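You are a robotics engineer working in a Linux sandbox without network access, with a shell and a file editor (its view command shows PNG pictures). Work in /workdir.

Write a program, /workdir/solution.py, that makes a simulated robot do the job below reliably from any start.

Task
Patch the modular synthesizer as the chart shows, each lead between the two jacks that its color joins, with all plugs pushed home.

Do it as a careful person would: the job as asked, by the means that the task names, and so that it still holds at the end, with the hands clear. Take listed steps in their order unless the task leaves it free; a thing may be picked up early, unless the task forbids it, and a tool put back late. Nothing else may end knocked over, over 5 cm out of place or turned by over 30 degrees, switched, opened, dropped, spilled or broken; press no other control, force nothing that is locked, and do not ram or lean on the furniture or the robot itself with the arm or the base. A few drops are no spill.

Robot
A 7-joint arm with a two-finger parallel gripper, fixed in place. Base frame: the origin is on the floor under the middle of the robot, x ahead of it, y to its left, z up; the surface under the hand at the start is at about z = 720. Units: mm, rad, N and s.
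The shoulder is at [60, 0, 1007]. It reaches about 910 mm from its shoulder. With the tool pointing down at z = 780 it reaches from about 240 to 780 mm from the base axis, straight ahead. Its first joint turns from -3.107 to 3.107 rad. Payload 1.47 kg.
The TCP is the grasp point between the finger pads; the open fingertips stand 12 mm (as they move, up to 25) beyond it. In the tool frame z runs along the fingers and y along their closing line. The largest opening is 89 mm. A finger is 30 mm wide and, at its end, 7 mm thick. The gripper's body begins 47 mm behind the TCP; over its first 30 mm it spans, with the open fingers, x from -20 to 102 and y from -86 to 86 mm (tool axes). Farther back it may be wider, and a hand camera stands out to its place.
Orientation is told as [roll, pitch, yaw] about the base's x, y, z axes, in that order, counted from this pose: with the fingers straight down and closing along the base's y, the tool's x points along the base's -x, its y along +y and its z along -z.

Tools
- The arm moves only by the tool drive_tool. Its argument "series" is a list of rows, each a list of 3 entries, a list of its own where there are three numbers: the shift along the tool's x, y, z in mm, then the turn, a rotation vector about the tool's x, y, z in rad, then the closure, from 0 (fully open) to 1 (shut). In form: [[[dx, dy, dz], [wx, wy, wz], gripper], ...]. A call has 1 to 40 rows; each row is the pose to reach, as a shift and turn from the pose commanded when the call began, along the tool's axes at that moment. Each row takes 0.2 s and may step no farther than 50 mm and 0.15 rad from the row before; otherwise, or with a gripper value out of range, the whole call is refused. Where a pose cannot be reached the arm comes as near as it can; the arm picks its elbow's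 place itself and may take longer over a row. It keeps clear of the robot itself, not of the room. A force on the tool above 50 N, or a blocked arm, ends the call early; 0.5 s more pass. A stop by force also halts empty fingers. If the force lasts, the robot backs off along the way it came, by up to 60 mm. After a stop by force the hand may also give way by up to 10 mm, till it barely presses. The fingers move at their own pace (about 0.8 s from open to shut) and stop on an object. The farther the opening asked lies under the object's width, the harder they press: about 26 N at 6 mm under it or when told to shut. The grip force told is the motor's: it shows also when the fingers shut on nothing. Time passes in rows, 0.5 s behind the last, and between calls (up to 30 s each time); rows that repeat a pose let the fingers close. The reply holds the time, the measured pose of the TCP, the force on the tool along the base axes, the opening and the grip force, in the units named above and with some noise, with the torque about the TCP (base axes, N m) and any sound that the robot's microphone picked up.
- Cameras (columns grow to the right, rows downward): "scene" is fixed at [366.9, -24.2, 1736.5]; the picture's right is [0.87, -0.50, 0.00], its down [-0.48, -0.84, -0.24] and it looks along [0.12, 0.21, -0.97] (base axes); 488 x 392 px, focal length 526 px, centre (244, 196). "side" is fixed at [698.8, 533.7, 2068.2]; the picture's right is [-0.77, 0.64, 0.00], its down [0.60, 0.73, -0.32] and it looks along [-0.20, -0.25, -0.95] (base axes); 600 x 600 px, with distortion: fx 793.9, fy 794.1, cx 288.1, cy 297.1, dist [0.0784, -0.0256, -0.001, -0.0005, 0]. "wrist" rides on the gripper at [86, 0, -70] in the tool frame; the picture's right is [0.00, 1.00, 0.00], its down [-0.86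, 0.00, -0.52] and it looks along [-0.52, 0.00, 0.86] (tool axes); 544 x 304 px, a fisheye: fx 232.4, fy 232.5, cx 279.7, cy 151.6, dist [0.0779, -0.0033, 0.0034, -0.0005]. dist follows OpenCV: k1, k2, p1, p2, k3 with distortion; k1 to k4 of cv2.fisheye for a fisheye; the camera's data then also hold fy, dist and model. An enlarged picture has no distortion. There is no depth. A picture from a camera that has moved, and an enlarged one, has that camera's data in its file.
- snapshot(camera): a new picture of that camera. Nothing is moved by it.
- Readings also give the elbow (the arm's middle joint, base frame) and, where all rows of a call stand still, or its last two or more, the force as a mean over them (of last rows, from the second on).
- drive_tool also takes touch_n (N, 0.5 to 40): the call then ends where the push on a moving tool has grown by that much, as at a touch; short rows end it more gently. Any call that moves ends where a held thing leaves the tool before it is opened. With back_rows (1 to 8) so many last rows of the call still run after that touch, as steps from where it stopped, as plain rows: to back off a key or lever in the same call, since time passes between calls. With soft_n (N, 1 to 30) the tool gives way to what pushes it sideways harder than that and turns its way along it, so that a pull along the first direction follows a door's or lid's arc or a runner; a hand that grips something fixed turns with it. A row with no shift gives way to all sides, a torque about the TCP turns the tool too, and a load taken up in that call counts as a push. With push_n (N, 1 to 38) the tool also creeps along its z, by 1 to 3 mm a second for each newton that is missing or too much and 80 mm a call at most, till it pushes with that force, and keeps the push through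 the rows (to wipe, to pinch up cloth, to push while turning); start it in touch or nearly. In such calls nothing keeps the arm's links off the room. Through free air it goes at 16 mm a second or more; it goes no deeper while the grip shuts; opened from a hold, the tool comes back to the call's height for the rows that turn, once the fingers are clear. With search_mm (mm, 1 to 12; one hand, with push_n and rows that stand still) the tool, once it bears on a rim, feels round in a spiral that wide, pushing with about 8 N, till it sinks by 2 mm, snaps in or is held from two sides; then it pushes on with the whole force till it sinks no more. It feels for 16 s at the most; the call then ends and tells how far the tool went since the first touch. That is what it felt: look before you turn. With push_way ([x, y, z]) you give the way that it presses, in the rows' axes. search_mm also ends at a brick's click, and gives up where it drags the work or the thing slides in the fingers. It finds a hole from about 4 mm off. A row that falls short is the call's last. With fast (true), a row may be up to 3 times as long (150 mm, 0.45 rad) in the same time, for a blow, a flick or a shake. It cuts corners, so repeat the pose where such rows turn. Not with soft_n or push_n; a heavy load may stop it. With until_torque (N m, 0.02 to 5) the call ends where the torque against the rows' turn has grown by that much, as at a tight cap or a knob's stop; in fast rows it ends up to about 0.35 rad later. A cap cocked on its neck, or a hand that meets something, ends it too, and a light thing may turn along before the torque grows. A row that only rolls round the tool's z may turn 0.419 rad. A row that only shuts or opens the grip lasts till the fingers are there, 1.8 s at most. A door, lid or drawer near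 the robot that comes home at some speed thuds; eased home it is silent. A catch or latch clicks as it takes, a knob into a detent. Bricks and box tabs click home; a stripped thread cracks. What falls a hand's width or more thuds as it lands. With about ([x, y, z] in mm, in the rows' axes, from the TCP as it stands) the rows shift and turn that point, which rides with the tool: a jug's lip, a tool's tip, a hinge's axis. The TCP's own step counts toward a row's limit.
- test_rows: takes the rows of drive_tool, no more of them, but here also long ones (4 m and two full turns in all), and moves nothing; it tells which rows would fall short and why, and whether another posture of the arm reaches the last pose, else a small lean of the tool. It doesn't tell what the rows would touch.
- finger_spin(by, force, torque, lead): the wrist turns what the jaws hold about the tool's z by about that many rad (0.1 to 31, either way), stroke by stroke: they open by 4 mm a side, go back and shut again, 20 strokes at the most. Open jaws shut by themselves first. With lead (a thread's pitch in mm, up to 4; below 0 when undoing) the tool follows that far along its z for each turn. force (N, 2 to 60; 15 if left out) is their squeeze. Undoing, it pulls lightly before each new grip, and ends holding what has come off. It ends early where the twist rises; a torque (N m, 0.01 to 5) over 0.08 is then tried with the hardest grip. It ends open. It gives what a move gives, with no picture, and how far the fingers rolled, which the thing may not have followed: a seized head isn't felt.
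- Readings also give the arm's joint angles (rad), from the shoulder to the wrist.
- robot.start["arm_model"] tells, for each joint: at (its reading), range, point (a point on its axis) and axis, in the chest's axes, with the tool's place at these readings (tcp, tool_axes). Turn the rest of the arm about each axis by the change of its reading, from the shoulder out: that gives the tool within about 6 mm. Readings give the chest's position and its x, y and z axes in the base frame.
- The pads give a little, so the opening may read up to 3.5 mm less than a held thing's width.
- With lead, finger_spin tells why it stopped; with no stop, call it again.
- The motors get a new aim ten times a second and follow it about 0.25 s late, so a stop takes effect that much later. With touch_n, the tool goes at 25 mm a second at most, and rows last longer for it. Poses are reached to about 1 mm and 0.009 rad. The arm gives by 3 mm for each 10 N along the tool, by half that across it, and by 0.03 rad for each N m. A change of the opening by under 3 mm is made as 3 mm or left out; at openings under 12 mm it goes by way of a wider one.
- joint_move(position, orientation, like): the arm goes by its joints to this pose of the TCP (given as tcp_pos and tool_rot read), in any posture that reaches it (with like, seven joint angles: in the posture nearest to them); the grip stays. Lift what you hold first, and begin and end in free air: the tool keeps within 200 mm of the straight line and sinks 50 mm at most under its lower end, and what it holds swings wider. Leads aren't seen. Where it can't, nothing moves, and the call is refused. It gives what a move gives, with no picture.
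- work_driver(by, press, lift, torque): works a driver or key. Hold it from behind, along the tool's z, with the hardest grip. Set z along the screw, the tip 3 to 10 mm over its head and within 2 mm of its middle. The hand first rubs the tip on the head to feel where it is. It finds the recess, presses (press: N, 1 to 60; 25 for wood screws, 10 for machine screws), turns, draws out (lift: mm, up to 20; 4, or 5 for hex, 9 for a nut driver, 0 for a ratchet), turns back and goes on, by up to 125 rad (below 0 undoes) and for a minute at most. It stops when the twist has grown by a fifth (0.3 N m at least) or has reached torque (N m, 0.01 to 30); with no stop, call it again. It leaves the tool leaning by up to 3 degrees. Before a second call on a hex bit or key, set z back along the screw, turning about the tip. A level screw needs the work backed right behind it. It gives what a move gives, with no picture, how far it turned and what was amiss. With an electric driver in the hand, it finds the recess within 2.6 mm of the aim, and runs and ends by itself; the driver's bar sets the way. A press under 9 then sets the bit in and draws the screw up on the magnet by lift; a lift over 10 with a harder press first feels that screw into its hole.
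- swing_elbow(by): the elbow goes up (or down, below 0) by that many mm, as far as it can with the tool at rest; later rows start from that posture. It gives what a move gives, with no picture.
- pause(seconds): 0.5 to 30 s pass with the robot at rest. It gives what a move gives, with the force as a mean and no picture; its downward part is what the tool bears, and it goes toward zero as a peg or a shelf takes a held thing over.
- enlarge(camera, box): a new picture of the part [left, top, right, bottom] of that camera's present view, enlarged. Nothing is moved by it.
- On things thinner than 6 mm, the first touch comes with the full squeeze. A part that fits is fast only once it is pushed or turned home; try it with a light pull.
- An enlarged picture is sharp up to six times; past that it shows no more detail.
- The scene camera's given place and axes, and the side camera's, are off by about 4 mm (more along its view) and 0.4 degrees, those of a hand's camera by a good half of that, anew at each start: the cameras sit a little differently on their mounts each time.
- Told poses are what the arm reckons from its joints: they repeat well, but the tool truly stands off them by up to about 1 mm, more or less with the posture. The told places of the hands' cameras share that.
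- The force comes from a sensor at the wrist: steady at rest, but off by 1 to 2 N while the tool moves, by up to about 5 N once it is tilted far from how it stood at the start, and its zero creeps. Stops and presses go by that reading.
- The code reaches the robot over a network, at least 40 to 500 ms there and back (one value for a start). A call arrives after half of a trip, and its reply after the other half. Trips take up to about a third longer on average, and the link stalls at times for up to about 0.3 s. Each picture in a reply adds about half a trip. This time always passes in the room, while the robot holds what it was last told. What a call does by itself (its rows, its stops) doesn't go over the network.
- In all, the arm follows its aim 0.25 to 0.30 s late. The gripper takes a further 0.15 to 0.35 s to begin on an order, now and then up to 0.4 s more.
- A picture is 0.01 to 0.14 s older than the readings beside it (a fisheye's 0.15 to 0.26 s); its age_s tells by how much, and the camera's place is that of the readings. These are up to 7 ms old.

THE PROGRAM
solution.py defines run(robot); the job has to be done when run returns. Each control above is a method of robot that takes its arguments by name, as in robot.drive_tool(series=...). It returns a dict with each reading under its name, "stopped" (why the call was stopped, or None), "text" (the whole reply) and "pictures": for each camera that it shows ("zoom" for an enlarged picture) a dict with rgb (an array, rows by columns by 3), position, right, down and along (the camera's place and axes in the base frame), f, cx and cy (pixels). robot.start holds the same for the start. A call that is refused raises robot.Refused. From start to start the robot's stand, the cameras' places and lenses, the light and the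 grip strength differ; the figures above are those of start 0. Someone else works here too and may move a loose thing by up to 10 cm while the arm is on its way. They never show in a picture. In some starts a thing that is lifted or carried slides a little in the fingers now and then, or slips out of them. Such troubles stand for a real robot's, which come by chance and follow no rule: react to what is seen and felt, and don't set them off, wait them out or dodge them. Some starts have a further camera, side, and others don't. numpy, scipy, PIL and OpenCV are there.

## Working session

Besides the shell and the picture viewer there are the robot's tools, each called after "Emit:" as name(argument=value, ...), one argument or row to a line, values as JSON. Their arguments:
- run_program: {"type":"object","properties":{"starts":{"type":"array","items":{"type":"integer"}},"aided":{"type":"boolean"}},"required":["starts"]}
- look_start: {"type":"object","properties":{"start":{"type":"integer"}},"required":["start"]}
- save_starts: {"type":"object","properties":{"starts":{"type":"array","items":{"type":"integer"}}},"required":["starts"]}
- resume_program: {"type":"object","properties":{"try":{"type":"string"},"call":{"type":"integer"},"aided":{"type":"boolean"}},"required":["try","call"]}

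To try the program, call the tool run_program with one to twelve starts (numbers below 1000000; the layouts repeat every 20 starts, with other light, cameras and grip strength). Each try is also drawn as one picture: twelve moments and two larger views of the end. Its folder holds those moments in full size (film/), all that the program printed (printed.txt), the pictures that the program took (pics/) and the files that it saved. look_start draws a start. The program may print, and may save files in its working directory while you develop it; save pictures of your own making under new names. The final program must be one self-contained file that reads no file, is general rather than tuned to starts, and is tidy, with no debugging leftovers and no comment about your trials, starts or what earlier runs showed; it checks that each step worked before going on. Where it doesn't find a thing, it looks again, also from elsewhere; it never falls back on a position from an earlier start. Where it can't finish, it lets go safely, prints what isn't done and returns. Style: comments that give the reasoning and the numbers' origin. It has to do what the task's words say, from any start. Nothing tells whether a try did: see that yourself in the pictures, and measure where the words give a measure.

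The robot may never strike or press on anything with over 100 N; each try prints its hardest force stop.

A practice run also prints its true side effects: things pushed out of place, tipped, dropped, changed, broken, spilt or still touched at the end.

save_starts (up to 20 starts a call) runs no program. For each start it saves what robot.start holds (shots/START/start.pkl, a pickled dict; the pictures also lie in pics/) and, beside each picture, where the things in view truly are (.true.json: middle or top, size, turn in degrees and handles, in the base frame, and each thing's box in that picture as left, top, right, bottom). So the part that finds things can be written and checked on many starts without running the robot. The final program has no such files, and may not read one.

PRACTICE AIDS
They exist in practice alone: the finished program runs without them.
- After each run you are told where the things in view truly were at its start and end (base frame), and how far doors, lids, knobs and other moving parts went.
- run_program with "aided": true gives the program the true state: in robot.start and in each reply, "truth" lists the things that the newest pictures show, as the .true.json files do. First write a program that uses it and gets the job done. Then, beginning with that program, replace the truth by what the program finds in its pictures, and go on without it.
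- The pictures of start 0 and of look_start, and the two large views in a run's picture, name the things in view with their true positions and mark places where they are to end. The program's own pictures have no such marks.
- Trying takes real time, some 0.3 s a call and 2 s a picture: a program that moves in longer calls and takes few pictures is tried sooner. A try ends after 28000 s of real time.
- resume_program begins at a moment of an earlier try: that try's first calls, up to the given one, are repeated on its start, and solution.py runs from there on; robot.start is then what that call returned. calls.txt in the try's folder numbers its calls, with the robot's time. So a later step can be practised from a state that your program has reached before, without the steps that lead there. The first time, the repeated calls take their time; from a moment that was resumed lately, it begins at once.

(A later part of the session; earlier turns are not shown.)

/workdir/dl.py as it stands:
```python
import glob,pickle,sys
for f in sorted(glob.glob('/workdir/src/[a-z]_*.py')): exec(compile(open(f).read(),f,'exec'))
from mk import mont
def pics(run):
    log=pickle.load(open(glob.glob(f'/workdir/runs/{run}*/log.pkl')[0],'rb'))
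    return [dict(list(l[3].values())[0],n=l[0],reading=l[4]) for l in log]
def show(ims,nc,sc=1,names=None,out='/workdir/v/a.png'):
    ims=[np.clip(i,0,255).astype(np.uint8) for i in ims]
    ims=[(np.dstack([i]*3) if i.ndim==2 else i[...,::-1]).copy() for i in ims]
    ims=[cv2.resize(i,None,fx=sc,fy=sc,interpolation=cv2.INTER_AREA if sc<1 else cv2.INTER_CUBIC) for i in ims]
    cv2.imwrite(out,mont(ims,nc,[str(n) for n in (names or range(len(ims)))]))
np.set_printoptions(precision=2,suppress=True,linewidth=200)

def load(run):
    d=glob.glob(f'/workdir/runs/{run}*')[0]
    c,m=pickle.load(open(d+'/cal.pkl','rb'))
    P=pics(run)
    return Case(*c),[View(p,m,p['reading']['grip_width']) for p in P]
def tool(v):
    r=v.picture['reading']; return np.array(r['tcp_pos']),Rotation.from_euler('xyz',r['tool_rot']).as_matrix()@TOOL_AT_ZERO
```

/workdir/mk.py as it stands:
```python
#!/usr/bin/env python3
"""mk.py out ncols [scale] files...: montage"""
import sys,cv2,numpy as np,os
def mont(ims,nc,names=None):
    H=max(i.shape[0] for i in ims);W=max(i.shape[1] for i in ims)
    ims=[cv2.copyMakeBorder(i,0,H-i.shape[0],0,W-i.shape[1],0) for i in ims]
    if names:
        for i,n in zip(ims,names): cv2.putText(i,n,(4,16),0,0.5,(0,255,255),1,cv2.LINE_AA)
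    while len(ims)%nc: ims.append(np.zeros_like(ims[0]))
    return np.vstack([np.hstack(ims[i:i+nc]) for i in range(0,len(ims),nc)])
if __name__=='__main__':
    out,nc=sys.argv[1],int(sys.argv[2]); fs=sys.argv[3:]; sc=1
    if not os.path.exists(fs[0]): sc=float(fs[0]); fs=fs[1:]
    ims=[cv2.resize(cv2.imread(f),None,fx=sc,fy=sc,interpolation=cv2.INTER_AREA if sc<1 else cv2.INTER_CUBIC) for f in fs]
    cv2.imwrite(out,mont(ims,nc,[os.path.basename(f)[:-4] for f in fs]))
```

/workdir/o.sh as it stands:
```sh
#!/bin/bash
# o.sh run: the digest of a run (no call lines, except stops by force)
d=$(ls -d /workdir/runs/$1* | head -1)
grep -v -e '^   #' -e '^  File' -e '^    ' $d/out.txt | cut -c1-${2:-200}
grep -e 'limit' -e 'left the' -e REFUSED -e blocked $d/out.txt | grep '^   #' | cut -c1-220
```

Emit:
run_program(
  starts=[0,1,2,9,4,5],
  aided=true,
)

```text
start 0: the program ran to its end; ended at 90 s after 68 calls; force stops 0; side effects: ps white lead b is still touched; picture: runs/022_start0/film.png
truly, at the start (base frame, mm): red patch lead middle [268.0, 522.0, 732.0]; red patch plug middle [154.0, 441.0, 737.0], turned -45.0 degrees; red patch plug middle [186.0, 409.0, 737.0], turned -45.0 degrees; yellow patch lead middle [734.0, 56.0, 732.0]; yellow patch plug middle [621.0, -26.0, 737.0], turned -45.0 degrees; yellow patch plug middle [653.0, -58.0, 737.0], turned -45.0 degrees; green patch lead middle [335.0, 455.0, 732.0]; green patch plug middle [222.0, 374.0, 737.0], turned -45.0 degrees; green patch plug middle [254.0, 342.0, 737.0], turned -45.0 degrees; blue patch lead middle [667.0, 123.0, 732.0]; blue patch plug middle [554.0, 41.0, 737.0], turned -45.0 degrees; blue patch plug middle [586.0, 10.0, 737.0], turned -45.0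 degrees; white patch lead middle [415.0, 156.0, 732.0]; white patch plug middle [302.0, 237.0, 737.0], turned -145.0 degrees; white patch plug middle [334.0, 269.0, 737.0], turned 62.0 degrees; modular synthesizer case middle [488.0, 276.0, 759.0], turned -45.0 degrees
truly, at the end (base frame, mm): red patch lead middle [268.0, 522.0, 732.0]; red patch plug middle [154.0, 441.0, 737.0], turned -45.0 degrees; red patch plug middle [186.0, 409.0, 737.0], turned -45.0 degrees; yellow patch lead middle [734.0, 55.0, 732.0]; yellow patch plug middle [621.0, -26.0, 737.0], turned -45.0 degrees; yellow patch plug middle [653.0, -58.0, 737.0], turned -45.0 degrees; green patch lead middle [335.0, 455.0, 732.0]; green patch plug middle [222.0, 374.0, 737.0], turned -45.0 degrees; green patch plug middle [254.0, 342.0, 737.0], turned -45.0 degrees; blue patch lead middle [667.0, 123.0, 732.0]; blue patch plug middle [554.0, 41.0, 737.0], turned -45.0 degrees; blue patch plug middle [586.0, 10.0, 737.0], turned -45.0 degrees; white patch lead middle [369.0, 274.0, 820.0]; white patch plug middle [297.0, 233.0, 737.0], turned 75.0 degrees; white patch plug middle [241.0, 290.0, 795.0], turned -24.0 degrees; modular job board middle [467.0, 255.0, 725.0], turned -45.0 degrees

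start 1: the program ran to its end; ended at 98 s after 68 calls; force stops 0; side effects: ps white lead b is still touched; picture: runs/022_start1/film.png
truly, at the start (base frame, mm): red patch lead middle [197.0, 663.0, 732.0]; red patch plug middle [84.0, 582.0, 737.0], turned -45.0 degrees; red patch plug middle [116.0, 550.0, 737.0], turned -45.0 degrees; yellow patch lead middle [664.0, 197.0, 732.0]; yellow patch plug middle [551.0, 115.0, 737.0], turned -45.0 degrees; yellow patch plug middle [582.0, 84.0, 737.0], turned -45.0 degrees; green patch lead middle [264.0, 596.0, 732.0]; green patch plug middle [151.0, 515.0, 737.0], turned -45.0 degrees; green patch plug middle [183.0, 483.0, 737.0], turned -45.0 degrees; blue patch lead middle [596.0, 264.0, 732.0]; blue patch plug middle [483.0, 183.0, 737.0], turned -45.0 degrees; blue patch plug middle [515.0, 151.0, 737.0], turned -45.0 degrees; white patch lead middle [345.0, 298.0, 732.0]; white patch plug middle [232.0, 379.0, 737.0], turned -145.0 degrees; white patch plug middle [263.0, 410.0, 737.0], turned 62.0 degrees; modular synthesizer case middle [417.0, 417.0, 759.0], turned -45.0 degrees
truly, at the end (base frame, mm): red patch lead middle [197.0, 663.0, 732.0]; red patch plug middle [84.0, 582.0, 737.0], turned -45.0 degrees; red patch plug middle [116.0, 550.0, 737.0], turned -45.0 degrees; yellow patch lead middle [664.0, 197.0, 732.0]; yellow patch plug middle [551.0, 115.0, 737.0], turned -45.0 degrees; yellow patch plug middle [582.0, 84.0, 737.0], turned -45.0 degrees; green patch lead middle [264.0, 596.0, 732.0]; green patch plug middle [151.0, 515.0, 737.0], turned -45.0 degrees; green patch plug middle [183.0, 483.0, 737.0], turned -45.0 degrees; blue patch lead middle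 [596.0, 264.0, 732.0]; blue patch plug middle [483.0, 183.0, 737.0], turned -45.0 degrees; blue patch plug middle [515.0, 151.0, 737.0], turned -45.0 degrees; white patch lead middle [295.0, 412.0, 819.0]; white patch plug middle [221.0, 375.0, 737.0], turned 69.0 degrees; white patch plug middle [171.0, 431.0, 796.0], turned -24.0 degrees; modular job board middle [396.0, 396.0, 725.0], turned -45.0 degrees

start 2: the program ran to its end; ended at 99 s after 68 calls; force stops 0; side effects: ps white lead b is still touched; picture: runs/022_start2/film.png
truly, at the start (base frame, mm): red patch lead middle [303.0, 699.0, 732.0]; red patch plug middle [190.0, 618.0, 737.0], turned -45.0 degrees; red patch plug middle [222.0, 586.0, 737.0], turned -45.0 degrees; yellow patch lead middle [770.0, 232.0, 732.0]; yellow patch plug middle [657.0, 151.0, 737.0], turned -45.0 degrees; yellow patch plug middle [688.0, 119.0, 737.0], turned -45.0 degrees; green patch lead middle [370.0, 632.0, 732.0]; green patch plug middle [257.0, 551.0, 737.0], turned -45.0 degrees; green patch plug middle [289.0, 519.0, 737.0], turned -45.0 degrees; blue patch lead middle [702.0, 299.0, 732.0]; blue patch plug middle [589.0, 218.0, 737.0], turned -45.0 degrees; blue patch plug middle [621.0, 186.0, 737.0], turned -45.0 degrees; white patch lead middle [451.0, 333.0, 732.0]; white patch plug middle [338.0, 414.0, 737.0], turned -145.0 degrees; white patch plug middle [370.0, 446.0, 737.0], turned 62.0 degrees; modular synthesizer case middle [523.0, 452.0, 759.0], turned -45.0 degrees
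truly, at the end (base frame, mm): red patch lead middle [303.0, 699.0, 732.0]; red patch plug middle [190.0, 618.0, 737.0], turned -45.0 degrees; red patch plug middle [222.0, 586.0, 737.0], turned -45.0 degrees; yellow patch lead middle [770.0, 232.0, 732.0]; yellow patch plug middle [657.0, 151.0, 737.0], turned -45.0 degrees; yellow patch plug middle [688.0, 119.0, 737.0], turned -45.0 degrees; green patch lead middle [370.0, 632.0, 732.0]; green patch plug middle [257.0, 550.0, 737.0], turned -45.0 degrees; green patch plug middle [289.0, 519.0, 737.0], turned -45.0 degrees; blue patch lead middle [702.0, 299.0, 732.0]; blue patch plug middle [589.0, 218.0, 737.0], turned -45.0 degrees; blue patch plug middle [621.0, 186.0, 737.0], turned -45.0 degrees; white patch lead middle [399.0, 454.0, 820.0]; white patch plug middle [331.0, 411.0, 737.0], turned 73.0 degrees; white patch plug middle [280.0, 467.0, 796.0], turned -24.0 degrees; modular job board middle [502.0, 431.0, 725.0], turned -45.0 degrees

start 9: the program ran to its end; ended at 94 s after 68 calls; force stops 0; side effects: ps white lead b is still touched; picture: runs/022_start9/film.png
truly, at the start (base frame, mm): red patch lead middle [232.0, 557.0, 732.0]; red patch plug middle [119.0, 476.0, 737.0], turned -45.0 degrees; red patch plug middle [151.0, 444.0, 737.0], turned -45.0 degrees; yellow patch lead middle [699.0, 91.0, 732.0]; yellow patch plug middle [586.0, 9.0, 737.0], turned -45.0 degrees; yellow patch plug middle [618.0, -22.0, 737.0], turned -45.0 degrees; green patch lead middle [300.0, 490.0, 732.0]; green patch plug middle [186.0, 409.0, 737.0], turned -45.0 degrees; green patch plug middle [218.0, 377.0, 737.0], turned -45.0 degrees; blue patch lead middle [631.0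, 158.0, 732.0]; blue patch plug middle [519.0, 77.0, 737.0], turned -45.0 degrees; blue patch plug middle [550.0, 45.0, 737.0], turned -45.0 degrees; white patch lead middle [380.0, 191.0, 732.0]; white patch plug middle [267.0, 273.0, 737.0], turned -145.0 degrees; white patch plug middle [299.0, 304.0, 737.0], turned 62.0 degrees; modular synthesizer case middle [453.0, 311.0, 759.0], turned -45.0 degrees
truly, at the end (base frame, mm): red patch lead middle [232.0, 557.0, 732.0]; red patch plug middle [119.0, 476.0, 737.0], turned -45.0 degrees; red patch plug middle [151.0, 444.0, 737.0], turned -45.0 degrees; yellow patch lead middle [699.0, 91.0, 732.0]; yellow patch plug middle [586.0, 9.0, 737.0], turned -45.0 degrees; yellow patch plug middle [618.0, -22.0, 737.0], turned -45.0 degrees; green patch lead middle [299.0, 490.0, 732.0]; green patch plug middle [186.0, 409.0, 737.0], turned -45.0 degrees; green patch plug middle [218.0, 377.0, 737.0], turned -45.0 degrees; blue patch lead middle [631.0, 158.0, 732.0]; blue patch plug middle [519.0, 77.0, 737.0], turned -45.0 degrees; blue patch plug middle [550.0, 45.0, 737.0], turned -45.0 degrees; white patch lead middle [328.0, 306.0, 825.0]; white patch plug middle [260.0, 266.0, 737.0], turned 73.0 degrees; white patch plug middle [206.0, 326.0, 796.0], turned -6.0 degrees; modular job board middle [431.0, 290.0, 725.0], turned -45.0 degrees

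start 4: the program ran to its end; ended at 81 s after 58 calls; force stops 0; side effects: ps white lead b is still touched; picture: runs/022_start4/film.png
truly, at the start (base frame, mm): red patch lead middle [338.0, 522.0, 732.0]; red patch plug middle [225.0, 441.0, 737.0], turned -45.0 degrees; red patch plug middle [257.0, 409.0, 737.0], turned -45.0 degrees; yellow patch lead middle [805.0, 55.0, 732.0]; yellow patch plug middle [692.0, -26.0, 737.0], turned -45.0 degrees; yellow patch plug middle [724.0, -58.0, 737.0], turned -45.0 degrees; green patch lead middle [406.0, 455.0, 732.0]; green patch plug middle [292.0, 374.0, 737.0], turned -45.0 degrees; green patch plug middle [324.0, 342.0, 737.0], turned -45.0 degrees; blue patch lead middle [737.0, 122.0, 732.0]; blue patch plug middle [625.0, 41.0, 737.0], turned -45.0 degrees; blue patch plug middle [656.0, 10.0, 737.0], turned -45.0 degrees; white patch lead middle [486.0, 156.0, 732.0]; white patch plug middle [373.0, 237.0, 737.0], turned -145.0 degrees; white patch plug middle [405.0, 269.0, 737.0], turned 62.0 degrees; modular synthesizer case middle [559.0, 276.0, 759.0], turned -45.0 degrees
truly, at the end (base frame, mm): red patch lead middle [338.0, 522.0, 732.0]; red patch plug middle [225.0, 441.0, 737.0], turned -45.0 degrees; red patch plug middle [257.0, 409.0, 737.0], turned -45.0 degrees; yellow patch lead middle [805.0, 55.0, 732.0]; yellow patch plug middle [692.0, -26.0, 737.0], turned -45.0 degrees; yellow patch plug middle [724.0, -58.0, 737.0], turned -45.0 degrees; green patch lead middle [406.0, 455.0, 732.0]; green patch plug middle [292.0, 374.0, 737.0], turned -45.0 degrees; green patch plug middle [324.0, 342.0, 737.0], turned -45.0 degrees; blue patch lead middle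 [737.0, 122.0, 732.0]; blue patch plug middle [625.0, 41.0, 737.0], turned -45.0 degrees; blue patch plug middle [657.0, 9.0, 737.0], turned -45.0 degrees; white patch lead middle [493.0, 250.0, 811.0]; white patch plug middle [369.0, 233.0, 737.0], turned 64.0 degrees; white patch plug middle [405.0, 355.0, 813.0], turned -38.0 degrees; modular synthesizer case middle [559.0, 275.0, 759.0], turned -45.0 degrees
line 1061, in run
    try: body(spy)
         ~~~~^^^^^
  File "solution.py", line 1097, in body
    hand.move(at(-30),step=15)
    ~~~~~~~~~^^^^^^^^^^^^^^^^^
  File "solution.py", line 288, in move
    raise Trouble('the arm fell short of its aim')
<run_path>.Trouble: the arm fell short of its aim

start 5: the program ran to its end; ended at 124 s after 68 calls; force stops 0; side effects: ps white lead b is still touched; picture: runs/022_start5/film.png
truly, at the start (base frame, mm): red patch lead middle [303.0, 628.0, 732.0]; red patch plug middle [190.0, 547.0, 737.0], turned -45.0 degrees; red patch plug middle [222.0, 515.0, 737.0], turned -45.0 degrees; yellow patch lead middle [770.0, 161.0, 732.0]; yellow patch plug middle [657.0, 80.0, 737.0], turned -45.0 degrees; yellow patch plug middle [688.0, 48.0, 737.0], turned -45.0 degrees; green patch lead middle [370.0, 561.0, 732.0]; green patch plug middle [257.0, 480.0, 737.0], turned -45.0 degrees; green patch plug middle [289.0, 448.0, 737.0], turned -45.0 degrees; blue patch lead middle [702.0, 228.0, 732.0]; blue patch plug middle [589.0, 147.0, 737.0], turned -45.0 degrees; blue patch plug middle [621.0, 116.0, 737.0], turned -45.0 degrees; white patch lead middle [451.0, 262.0, 732.0]; white patch plug middle [338.0, 343.0, 737.0], turned -145.0 degrees; white patch plug middle [370.0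, 375.0, 737.0], turned 62.0 degrees; modular synthesizer case middle [523.0, 382.0, 759.0], turned -45.0 degrees
truly, at the end (base frame, mm): red patch lead middle [303.0, 628.0, 732.0]; red patch plug middle [190.0, 547.0, 737.0], turned -45.0 degrees; red patch plug middle [222.0, 515.0, 737.0], turned -45.0 degrees; yellow patch lead middle [770.0, 161.0, 732.0]; yellow patch plug middle [657.0, 80.0, 737.0], turned -45.0 degrees; yellow patch plug middle [688.0, 48.0, 737.0], turned -45.0 degrees; green patch lead middle [370.0, 561.0, 732.0]; green patch plug middle [257.0, 480.0, 737.0], turned -45.0 degrees; green patch plug middle [289.0, 448.0, 737.0], turned -45.0 degrees; blue patch lead middle [702.0, 228.0, 732.0]; blue patch plug middle [589.0, 147.0, 737.0], turned -45.0 degrees; blue patch plug middle [621.0, 116.0, 737.0], turned -45.0 degrees; white patch lead middle [406.0, 372.0, 818.0]; white patch plug middle [332.0, 338.0, 737.0], turned 67.0 degrees; white patch plug middle [275.0, 395.0, 795.0], turned -14.0 degrees; modular job board middle [502.0, 361.0, 725.0], turned -45.0 degrees
```

```bash
cd /workdir; for s in 0 1 2 9 4 5; do ./o.sh 022_start$s 170 | grep -v -e ^loose -e ^case -e ^close; done
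```

```text
SET 0 10 0 27
mat 730.1
picked middle [  0.7 -46.   19. ] tilt 90 yaw 172.0 F [-0.1 -0.1  0.6] 13.7
picked middle [ 0.8  0.7 19. ] tilt 90 yaw -137.0 F [-0.1 -0.1  0.6] 13.7
d=0 middle [ 1.3  0.4 18.9] tilt 90 yaw -131.0 F [-0.4  0.1 -0.6] 13.7
d=4 middle [ 1.3  0.3 18.9] tilt 90 yaw -133.0 F [ -0.9  -2.8 -11.2] 13.7
d=9 middle [ 0.4  0.3 17.5] tilt 74 yaw -74.0 F [ -0.4  -4.3 -16.5] 13.7
d=14 middle [ 1.4  0.6 15.4] tilt 58 yaw -62.0 F [  1.8  -1.5 -15.6] 13.7
d=18 middle [ 1.2  0.3 14.4] tilt 49 yaw -59.0 F [  4.1   2.8 -13.1] 13.7
d=22 middle [ 1.6  0.2 14.5] tilt 42 yaw -57.0 F [ 7.1  3.2 -9.5] 13.7
d=27 middle [ 2.7  0.4 13.5] tilt 34 yaw -56.0 F [ 7.6  2.2 -8.9] 13.7
lifted middle [ 2.8  0.5 13.9] tilt 33 yaw -57.0 F [-0.2 -0.2  1.4] 13.7
lean0 middle [ 2.5  0.8 13.1] tilt 33 yaw -26.0 F [-0.4  0.2  0.6] 13.7
touch 0 43.8 0.0
lean25 middle [ 2.8  0.2 12.7] tilt 8 yaw -24.0 F [0.3 0.3 1. ] 13.7
touch 25 49.3 25.1
end middle [ 3.4  0.7 13.6] tilt 8 yaw -24.0 F [-0.   0.5  1.3] 13.7
SET 1 10 -15 33
mat 730.2
picked middle [  0.3 -46.1  19.1] tilt 90 yaw 66.0 F [0.4 0.2 0.2] 13.5
picked middle [-0.1  0.5 19.2] tilt 90 yaw -135.0 F [0.4 0.2 0.2] 13.5
d=0 middle [ 0.4  0.1 19.6] tilt 103 yaw 172.0 F [ 0.2 -2.1 -7.2] 13.5
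d=6 middle [-0.3  0.1 17.8] tilt 92 yaw -145.0 F [  0.1  -2.7 -10.9] 13.5
d=11 middle [ 0.4  0.2 17.4] tilt 81 yaw -89.0 F [  1.   -3.8 -16.3] 13.5
d=16 middle [ 1.   0.4 15.5] tilt 65 yaw -65.0 F [  3.3   1.  -13.6] 13.5
d=22 middle [ 1.8 -0.2 14.7] tilt 55 yaw -60.0 F [  6.    3.9 -10.8] 13.5
d=28 middle [ 2.3 -0.4 14.4] tilt 47 yaw -59.0 F [ 6.6 -0.4 -3.5] 13.5
d=33 middle [ 2.1  0.2 13.9] tilt 46 yaw -58.0 F [ 7.4 -2.6 -2.4] 13.5
lifted middle [ 2.8 -0.5 13.9] tilt 45 yaw -58.0 F [-0.1  0.2  0.5] 13.5
lean0 middle [ 2.8 -0.4 14.1] tilt 30 yaw -26.0 F [0.2 0.4 0.3] 13.5
touch 0 45.5 -0.1
lean25 middle [ 2.  -0.3 14.7] tilt 5 yaw -24.0 F [-0.1  0.6  0.7] 13.5
touch 25 49.4 25.1
end middle [ 2.9 -0.6 13.8] tilt 5 yaw -24.0 F [-0.   0.7  0.5] 13.5
SET 2 13 -15 31
mat 730.4
picked middle [ -4.  -46.4  19.2] tilt 90 yaw 68.0 F [ 0.1  0.  -0.3] 13.6
picked middle [-3.9  0.3 19.3] tilt 90 yaw -136.0 F [ 0.1  0.  -0.3] 13.6
d=0 middle [-3.8  0.5 19.2] tilt 105 yaw 167.0 F [ 0.3 -2.1 -6.7] 13.6
d=5 middle [-3.5  0.2 18.1] tilt 90 yaw -136.0 F [  0.5  -2.9 -10. ] 13.6
d=10 middle [-3.1 -0.3 17.3] tilt 82 yaw -93.0 F [  1.9  -5.  -17.1] 13.6
d=16 middle [-2.3 -0.5 15.4] tilt 62 yaw -64.0 F [  4.2   0.8 -14.7] 13.6
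d=21 middle [-1.9 -0.6 14.3] tilt 51 yaw -59.0 F [  7.1   3.8 -10.8] 13.6
d=26 middle [-0.9  0.1 13.9] tilt 41 yaw -57.0 F [ 8.1  2.3 -7.5] 13.6
d=31 middle [ 0.1 -0.3 13.8] tilt 37 yaw -56.0 F [ 7.2 -0.1 -1.4] 13.6
lifted middle [-0.5  0.3 13.2] tilt 37 yaw -57.0 F [0.1 0.3 0.6] 13.6
lean0 middle [-0.7 -0.5 13. ] tilt 22 yaw -25.0 F [ 0.1 -0.1  0. ] 13.6
touch 0 46.6 -0.2
lean25 middle [-0.4 -0.1 13.2] tilt 3 yaw -24.0 F [ 0.  -0.5 -0.1] 13.6
touch 25 47.5 25.0
end middle [-0.3 -0.1 13.3] tilt 3 yaw -24.0 F [ 0.3 -0.5 -0.1] 13.6
SET 3 10 -25 37
mat 730.5
picked middle [  0.3 -43.9  19.5] tilt 90 yaw -143.0 F [0.1 0.1 0.2] 13.7
picked middle [ 0.6 -0.1 19.4] tilt 90 yaw 47.0 F [0.1 0.1 0.2] 13.7
d=0 middle [ 0.8  0.1 19.7] tilt 110 yaw 116.0 F [ 2.  -1.9 -9.2] 14.1
d=6 middle [ 0.7 -0.  18.5] tilt 97 yaw 85.0 F [  4.1  -1.1 -12. ] 13.7
d=12 middle [ 1.5  0.5 17. ] tilt 84 yaw 12.0 F [  3.9  -1.5 -16.5] 13.7
d=18 middle [ 1.8  0.  16.3] tilt 70 yaw -20.0 F [  5.5   1.6 -15.8] 13.7
d=25 middle [ 2.5 -0.4 15. ] tilt 62 yaw -27.0 F [  6.7   3.1 -11.5] 13.7
d=31 middle [ 3.   0.3 14.7] tilt 56 yaw -30.0 F [ 6.1  1.3 -6.6] 13.7
d=37 middle [ 2.6 -0.1 14.3] tilt 53 yaw -31.0 F [ 5.5 -1.6 -4.5] 13.7
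lifted middle [ 3.   0.2 14. ] tilt 54 yaw -30.0 F [0.3 0.4 0.5] 13.7
lean0 middle [ 2.9  0.1 14. ] tilt 28 yaw -5.0 F [0.  0.1 0.2] 13.7
touch 0 45.9 0.1
lean25 middle [ 2.8  0.  14.7] tilt 4 yaw -6.0 F [-0.2  0.4 -0.1] 13.7
touch 25 49.7 25.0
end middle [ 2.8  0.8 14.4] tilt 4 yaw -6.0 F [0.1 0.2 0.3] 13.7
SET 4 13 0 26
mat 729.9
picked middle [ -3.9 -44.7  19. ] tilt 90 yaw -144.0 F [ 0.1 -0.4  0.1] 13.9
picked middle [-3.6  0.6 18.8] tilt 90 yaw 46.0 F [ 0.1 -0.4  0.1] 13.9
d=0 middle [-3.8 -0.2 18.6] tilt 90 yaw 44.0 F [ 0.2  0.9 -2. ] 13.9
d=4 middle [-3.4  0.5 19.2] tilt 88 yaw 15.0 F [  0.6  -4.5 -13.3] 13.9
d=9 middle [-3.  -0.5 16.8] tilt 67 yaw -35.0 F [  2.4  -5.2 -16. ] 13.9
d=13 middle [-2.4 -0.2 16.1] tilt 55 yaw -37.0 F [  3.4  -2.9 -17.2] 13.6
d=17 middle [-2.7 -0.1 14.7] tilt 43 yaw -37.0 F [  7.3   2.4 -12.5] 13.6
d=22 middle [-2.3  0.1 13.5] tilt 36 yaw -37.0 F [  9.9   4.1 -10.5] 13.6
d=26 middle [-1.3 -0.5 13. ] tilt 31 yaw -37.0 F [ 11.1   1.8 -13.1] 13.6
Traceback (most recent call last):
<run_path>.Trouble: the arm fell short of its aim

SET 5 6 -15 33
mat 730.2
picked middle [  4.  -45.   19.2] tilt 90 yaw -146.0 F [ 0.1 -0.2  0.1] 14.0
picked middle [ 4.7 -0.5 19.2] tilt 90 yaw 48.0 F [ 0.1 -0.2  0.1] 14.0
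d=0 middle [ 4.   0.2 19.6] tilt 105 yaw 132.0 F [-0.1 -1.5 -4.1] 14.0
d=6 middle [ 4.3  0.3 18.4] tilt 99 yaw 130.0 F [  2.1  -4.1 -11.9] 14.0
d=11 middle [ 4.7 -0.3 17.8] tilt 82 yaw -39.0 F [  3.1  -2.3 -15. ] 14.0
d=16 middle [ 5.4 -0.5 16.5] tilt 68 yaw -45.0 F [  3.    0.8 -13.8] 14.0
d=22 middle [ 5.7 -0.3 14.9] tilt 58 yaw -43.0 F [ 4.8  0.8 -6. ] 14.0
d=28 middle [ 6.  -0.1 15.2] tilt 58 yaw -44.0 F [ 5.5 -3.3 -5.8] 14.0
d=33 middle [ 6.   0.2 14.8] tilt 54 yaw -43.0 F [ 6.8 -3.9 -5.3] 14.0
lifted middle [ 6.2 -0.8 14.9] tilt 53 yaw -44.0 F [ 0.1 -0.1  0.1] 14.0
lean0 middle [ 6.4  0.2 14.1] tilt 38 yaw -14.0 F [ 0.2 -0.4  0.1] 14.0
touch 0 43.1 0.1
lean25 middle [ 6.4 -0.3 13.9] tilt 13 yaw -14.0 F [-0.  -0.4  0. ] 14.0
touch 25 50.3 24.9
end middle [ 5.9 -0.3 14.4] tilt 13 yaw -14.0 F [ 0.1 -0.1  0.3] 14.0
```

```bash
cd /workdir && grep '^   #' runs/022_start4/out.txt | grep -v -e enlarge -e test | tail -12 | cut -c1-260; echo; grep '^   #' runs/022_start5/out.txt | grep -v -e enlarge -e test | cut -c1-130 | sed -n '1,12p;18,21p;27,33p'; python3 - <<'E'
from dl import *
ims=[];names=[]
for r in ('022_start2',):
    case,V=load(r)
    n=list(range(11,len(V)))
    ims+=[V[i].rgb for i in n];names+=n
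show(ims,6,0.55,names)
E
```

```text
   #39 shift n=12 {'touch_n': 2.5} t=60.7 p=[-107.4 -114.3  -25.3] F=[ 0.  -0.4 -0.2] w=24.8 q=[ 0.6  0.3  0.1  2.4 -0.   0.5 -1.6]  stopped in row 10: the force on the tool changed by as much as was ask
   #40 shift n=2  t=61.8 p=[-106.9 -115.2  -24.3] F=[-0.3  0.1 -0.1] w=24.8 q=[ 0.6  0.3  0.1  2.4 -0.   0.5 -1.6]  
   #41 shift n=3  t=63.7 p=[-106.8 -114.7  -24.4] F=[-0.3 -0.2 -0.1] w=13.9 q=[ 0.6  0.3  0.1  2.4 -0.   0.5 -1.6]  
   #43 move n=9  t=66.5 p=[-174.6  -49.7   28.9] F=[-0.3 -0.3 -0.3] w=13.9 q=[ 0.7  0.3  0.2  2.1 -0.1  0.7 -1.5]  
   #44 move n=4  t=68.0 p=[-174.4  -49.9   25.4] F=[0.5 0.8 2. ] w=13.9 q=[ 0.7  0.3  0.2  2.1 -0.1  0.7 -1.5]  
   #46 move n=4  t=69.7 p=[-174.7  -49.8   25. ] F=[-3.6 -2.7 13.3] w=13.9 q=[ 0.7  0.3  0.1  2.1 -0.1  0.7 -1.5]  
   #48 move n=6  t=71.9 p=[-175.8  -48.9   17.6] F=[-5.5 -1.9 16. ] w=13.9 q=[ 0.7  0.4  0.1  2.1 -0.1  0.7 -1.5]  
   #50 move n=5  t=73.8 p=[-175.8  -48.5   12.9] F=[-4.5  0.3 17.2] w=13.6 q=[ 0.7  0.4  0.2  2.1 -0.1  0.7 -1.5]  
   #52 move n=5  t=75.8 p=[-178.1  -49.3    4.5] F=[-3.5  6.8 12.5] w=13.6 q=[ 0.7  0.4  0.2  2.1 -0.1  0.6 -1.5]  
   #54 move n=4  t=77.5 p=[-176.3  -49.5    1.3] F=[-4.1  9.9 10.5] w=13.6 q=[ 0.7  0.4  0.1  2.1 -0.1  0.6 -1.5]  
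   #56 move n=3  t=79.1 p=[-175.4  -50.3   -1.2] F=[-6.6  9.1 13.1] w=13.6 q=[ 0.7  0.4  0.2  2.1 -0.1  0.6 -1.5]  
   #58 move n=5  t=81.0 p=[-165.3  -53.4   45.2] F=[-0.9 -0.4 -0.5] w=13.6 q=[ 0.6  0.3  0.2  2.1 -0.1  0.8 -1.5]  

   #1 shift n=3  t=3.0 p=[-239.1 -159.5  264.5] F=[-0. -0. -0.] w=25.4 q=[ 1.2 -0.   0.   1.9  0.   1.3 -2. ]  
   #2 move n=2  t=4.4 p=[-239.1 -159.5  264.5] F=[-0. -0.  0.] w=25.4 q=[ 1.2 -0.   0.   1.9  0.   1.3 -2. ]  
   #3 tidy_posture n=0  t=7.8 p=[   0.8 -120.2  219.8] F=[-0.1  0.1  0.1] w=25.4 q=[ 0.8  0.  -0.2  1.9  0.   1.2 -0. ]  
   #5 move n=19  t=13.0 p=[ 25.7 -55.3 164.2] F=[-0.1 -0.1  0.2] w=25.4 q=[ 0.8  0.2 -0.3  2.   0.5  0.9  1.6]  
   #6 move n=4  t=14.9 p=[ 29.  -49.2 156.6] F=[-0.1 -0.2  0.2] w=25.4 q=[ 0.8  0.2 -0.3  2.   0.6  0.8  1.8]  
   #9 move n=13  t=19.8 p=[-23.6 -17.  161.4] F=[0.1 0.  0.1] w=25.4 q=[ 0.9  0.4 -0.2  1.6  0.1  1.2  1.2]  
   #12 move n=14  t=25.0 p=[ -6.5 -89.7 144.5] F=[-0.1 -0.3  0.2] w=25.4 q=[ 0.8 -0.  -0.2  2.3 -0.   0.5  0. ]  
   #15 move n=14  t=30.1 p=[ 21.1 -22.6 160.8] F=[-0.   0.  -0.1] w=25.4 q=[ 0.8  0.4 -0.1  1.6  0.1  1.2 -1.3]  
   #18 move n=13  t=35.1 p=[-36.9 -41.9 156.9] F=[ 0.2 -0.3  0. ] w=25.4 q=[ 0.9  0.2 -0.   2.  -0.5  0.8 -1.8]  
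   #21 move n=22  t=41.9 p=[-17.7 -16.9 273.5] F=[ 0.3 -0.4  0.2] w=25.4 q=[ 0.7 -0.1  0.   2.2  0.5  0.3 -0.6]  
   #22 move n=4  t=43.7 p=[-16.5 -14.4 283.9] F=[ 0.  -0.2  0.5] w=25.4 q=[ 0.6 -0.1  0.2  2.3  0.1  0.1 -0.1]  
   #25 move n=10  t=48.0 p=[-245.6 -140.5  208.3] F=[-0.8 -0.1  0. ] w=25.4 q=[ 0.9 -0.1  0.3  2.2  0.1  0.8 -0. ]  
   #39 shift n=12 {'touch_n': 2.5} t=73.5 p=[-100.5 -112.7  -25.4] F=[ 0.1 -0.4  0.4] w=25.4 q=[ 0.9  0.4 -0.   2.2  0.   0.5 -1.5
   #40 shift n=2  t=75.0 p=[-100.4 -112.9  -24.2] F=[-0.3  0.   0. ] w=25.4 q=[ 0.9  0.4 -0.   2.2  0.   0.6 -1.5]  
   #41 shift n=3  t=77.0 p=[-100.3 -112.9  -24.2] F=[-0.2 -0.1 -0.1] w=14.0 q=[ 0.9  0.4 -0.   2.2  0.   0.6 -1.5]  
   #43 move n=9  t=80.5 p=[-166.6  -50.4   32.9] F=[-0.3 -0.3  0.3] w=14.0 q=[ 0.8  0.5  0.1  1.9  0.3  0.8 -1.7]  
   #54 move n=3  t=96.4 p=[-176.5  -53.    -0.3] F=[-5.   0.4  7.1] w=14.0 q=[ 0.8  0.5  0.1  1.9  0.3  0.7 -1.7]  
   #56 move n=4  t=98.9 p=[-176.6  -49.2   -3.7] F=[-6.4  1.   6.9] w=14.0 q=[ 0.8  0.6  0.1  1.9  0.3  0.7 -1.7]  
   #58 move n=6  t=101.9 p=[-154.5  -50.4   53.4] F=[-0.2  0.  -0.1] w=14.0 q=[ 0.8  0.4  0.1  1.9  0.3  0.8 -1.7]  
   #60 move n=9  t=105.4 p=[-167.9 -154.9   10.7] F=[-0.3 -0.3 -0.1] w=14.0 q=[ 0.9  0.3  0.2  2.3 -0.1  0.6 -1.8]  
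   #62 shift n=30 {'touch_n': 1.5} t=111.3 p=[-167.7 -154.7   -7.1] F=[-0.2 -0.2  0.5] w=14.0 q=[ 0.9  0.3  0.2  2.3 -0.1  0.5 -1.
   #63 shift n=3  t=112.9 p=[-167.7 -155.1   22.5] F=[-0.3 -0.1 -0.3] w=14.0 q=[ 0.8  0.2  0.2  2.3 -0.1  0.6 -1.8]  
   #64 move n=8  t=115.5 p=[-186.5 -166.2   15.9] F=[-0.1 -0.4  0. ] w=14.0 q=[ 1.1  0.2  0.2  2.3 -0.8  0.7 -1. ]  
```

View /workdir/v/a.png

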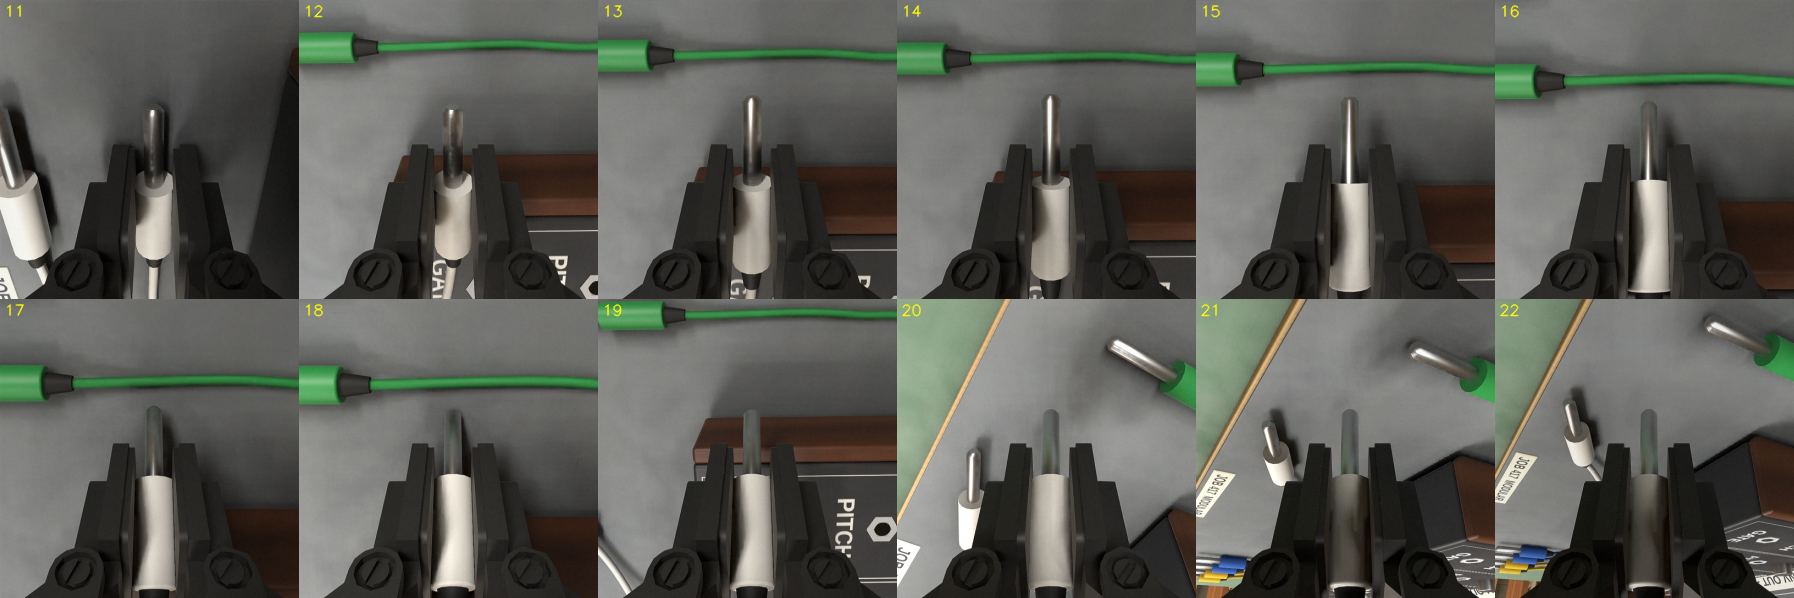

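```bash
cd /workdir && grep -A22 -e '^touch \[ 0.2 -3.5' runs/021_start2/out.txt | cut -c1-230 | sed 's/q=\[[^]]*\]//'; grep -B3 -A6 'push 22' runs/017*/out.txt | cut -c1-200| sed 's/q=\[[^]]*\]//'
```

```text
touch [ 0.2 -3.5 -8.8]
   #86 enlarge pic21 insert
   #87 shift n=8 {'push_n': 7, 'soft_n': 1, 'push_way': [0.5012130046737978, -2.7755575615628914e-17, 0.8653239416229411]} t=124.6 p=[ 38.7 -42.2  51.2] F=[-1.1 -0.7  5.4] w=13.9   
tip [ 0.5 -3.7 -9.6] 30.3
   #88 shift n=3  t=126.7 p=[ 38.5 -42.2  51.2] F=[-0.3 -0.4  0.5] w=24.8   
   #89 move n=6  t=128.6 p=[ 59.3 -36.9  76.1] F=[ 0.   0.  -0.1] w=24.8   
   #90 shift n=3  t=130.3 p=[ 59.1 -36.9  76. ] F=[0.  0.1 0. ] w=13.6   
   #91 shift n=16 {'push_n': 22, 'soft_n': 1} t=134.2 p=[ 58.  -35.1  73.5] F=[-1.1 -0.6 18.9] w=13.6   
push 22 16.5 None
   #92 shift n=16 {'push_n': 32, 'soft_n': 1} t=138.1 p=[ 57.7 -35.6  60.7] F=[-1.2  0.5 28.2] w=13.6   
push 32 3.7 None
   #93 shift n=16 {'push_n': 38, 'soft_n': 1} t=142.0 p=[ 59.7 -35.3  37. ] F=[-1.   1.9 32.3] w=13.6   
push 38 -20.0 None
   #94 shift n=9 {'push_n': 2, 'soft_n': 1} t=144.5 p=[ 59.6 -35.4  37. ] F=[2.9 4.1 8. ] w=13.6   
   #95 shift n=3  t=146.4 p=[ 59.8 -37.1  34.6] F=[0.2 0.3 1. ] w=25.2   
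   #96 shift n=5  t=148.0 p=[ 60.6 -36.8 105.1] F=[ 0.  -0.1  0.1] w=25.2   
   #97 move n=2  t=149.1 p=[ 60.1 -37.2 124.1] F=[0.1 0.  0.3] w=25.2   
   #98 tidy_posture n=0  t=151.8 p=[  -0.2 -120.4  220.1] F=[0.2 0.  0.1] w=25.2   
   #99 test None
   #100 move n=7  t=154.1 p=[ -81.6 -222.1  208.3] F=[-0.4 -0.1  0. ] w=25.2   
   #101 enlarge pic22 look
loose r(-307,-108,-46;-90) r(-353,-108,-46;-90) y(353,-110,-45;-90) y(308,-110,-46;-90) g(-213,-107,-47;-90) g(-259,-107,-47;-91) b(257,-110,-46;-90) b(211,-110,-48;-90) w(-89,-159,-42;-158)
===== white (4, 1)
   #55 move n=6  t=76.9 p=[ 58.3 -35.   80.1] F=[ 0.2 -0.4 -0.6] w=23.6   
   #56 shift n=3  t=78.5 p=[ 58.3 -35.   80. ] F=[ 0.2 -0.3 -0.7] w=6.5   
   #57 shift n=16 {'push_n': 22, 'soft_n': 1} t=82.3 p=[ 57.2 -35.9  63.5] F=[-1.4 -0.9 15.9] w=6.1  snap 
push 22 6.5 snap
   #58 shift n=9 {'push_n': 2, 'soft_n': 1} t=84.7 p=[ 57.  -36.4  63.6] F=[2.5 1.  3.9] w=6.1   
   #59 shift n=3  t=86.3 p=[ 56.4 -37.4  61.6] F=[0.6 0.  0. ] w=23.9   
   #60 shift n=5  t=87.9 p=[ 57.  -38.2 131.3] F=[ 0.6  0.1 -0.4] w=23.9   
   #61 shift n=3  t=89.3 p=[ 57.  -38.3 131.3] F=[ 0.6  0.1 -0.4] w=28.1   
   #62 test None
   #63 move n=21  t=94.2 p=[ -95.8 -178.8  208.2] F=[ 0.7  0.1 -0.9] w=28.1   
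```

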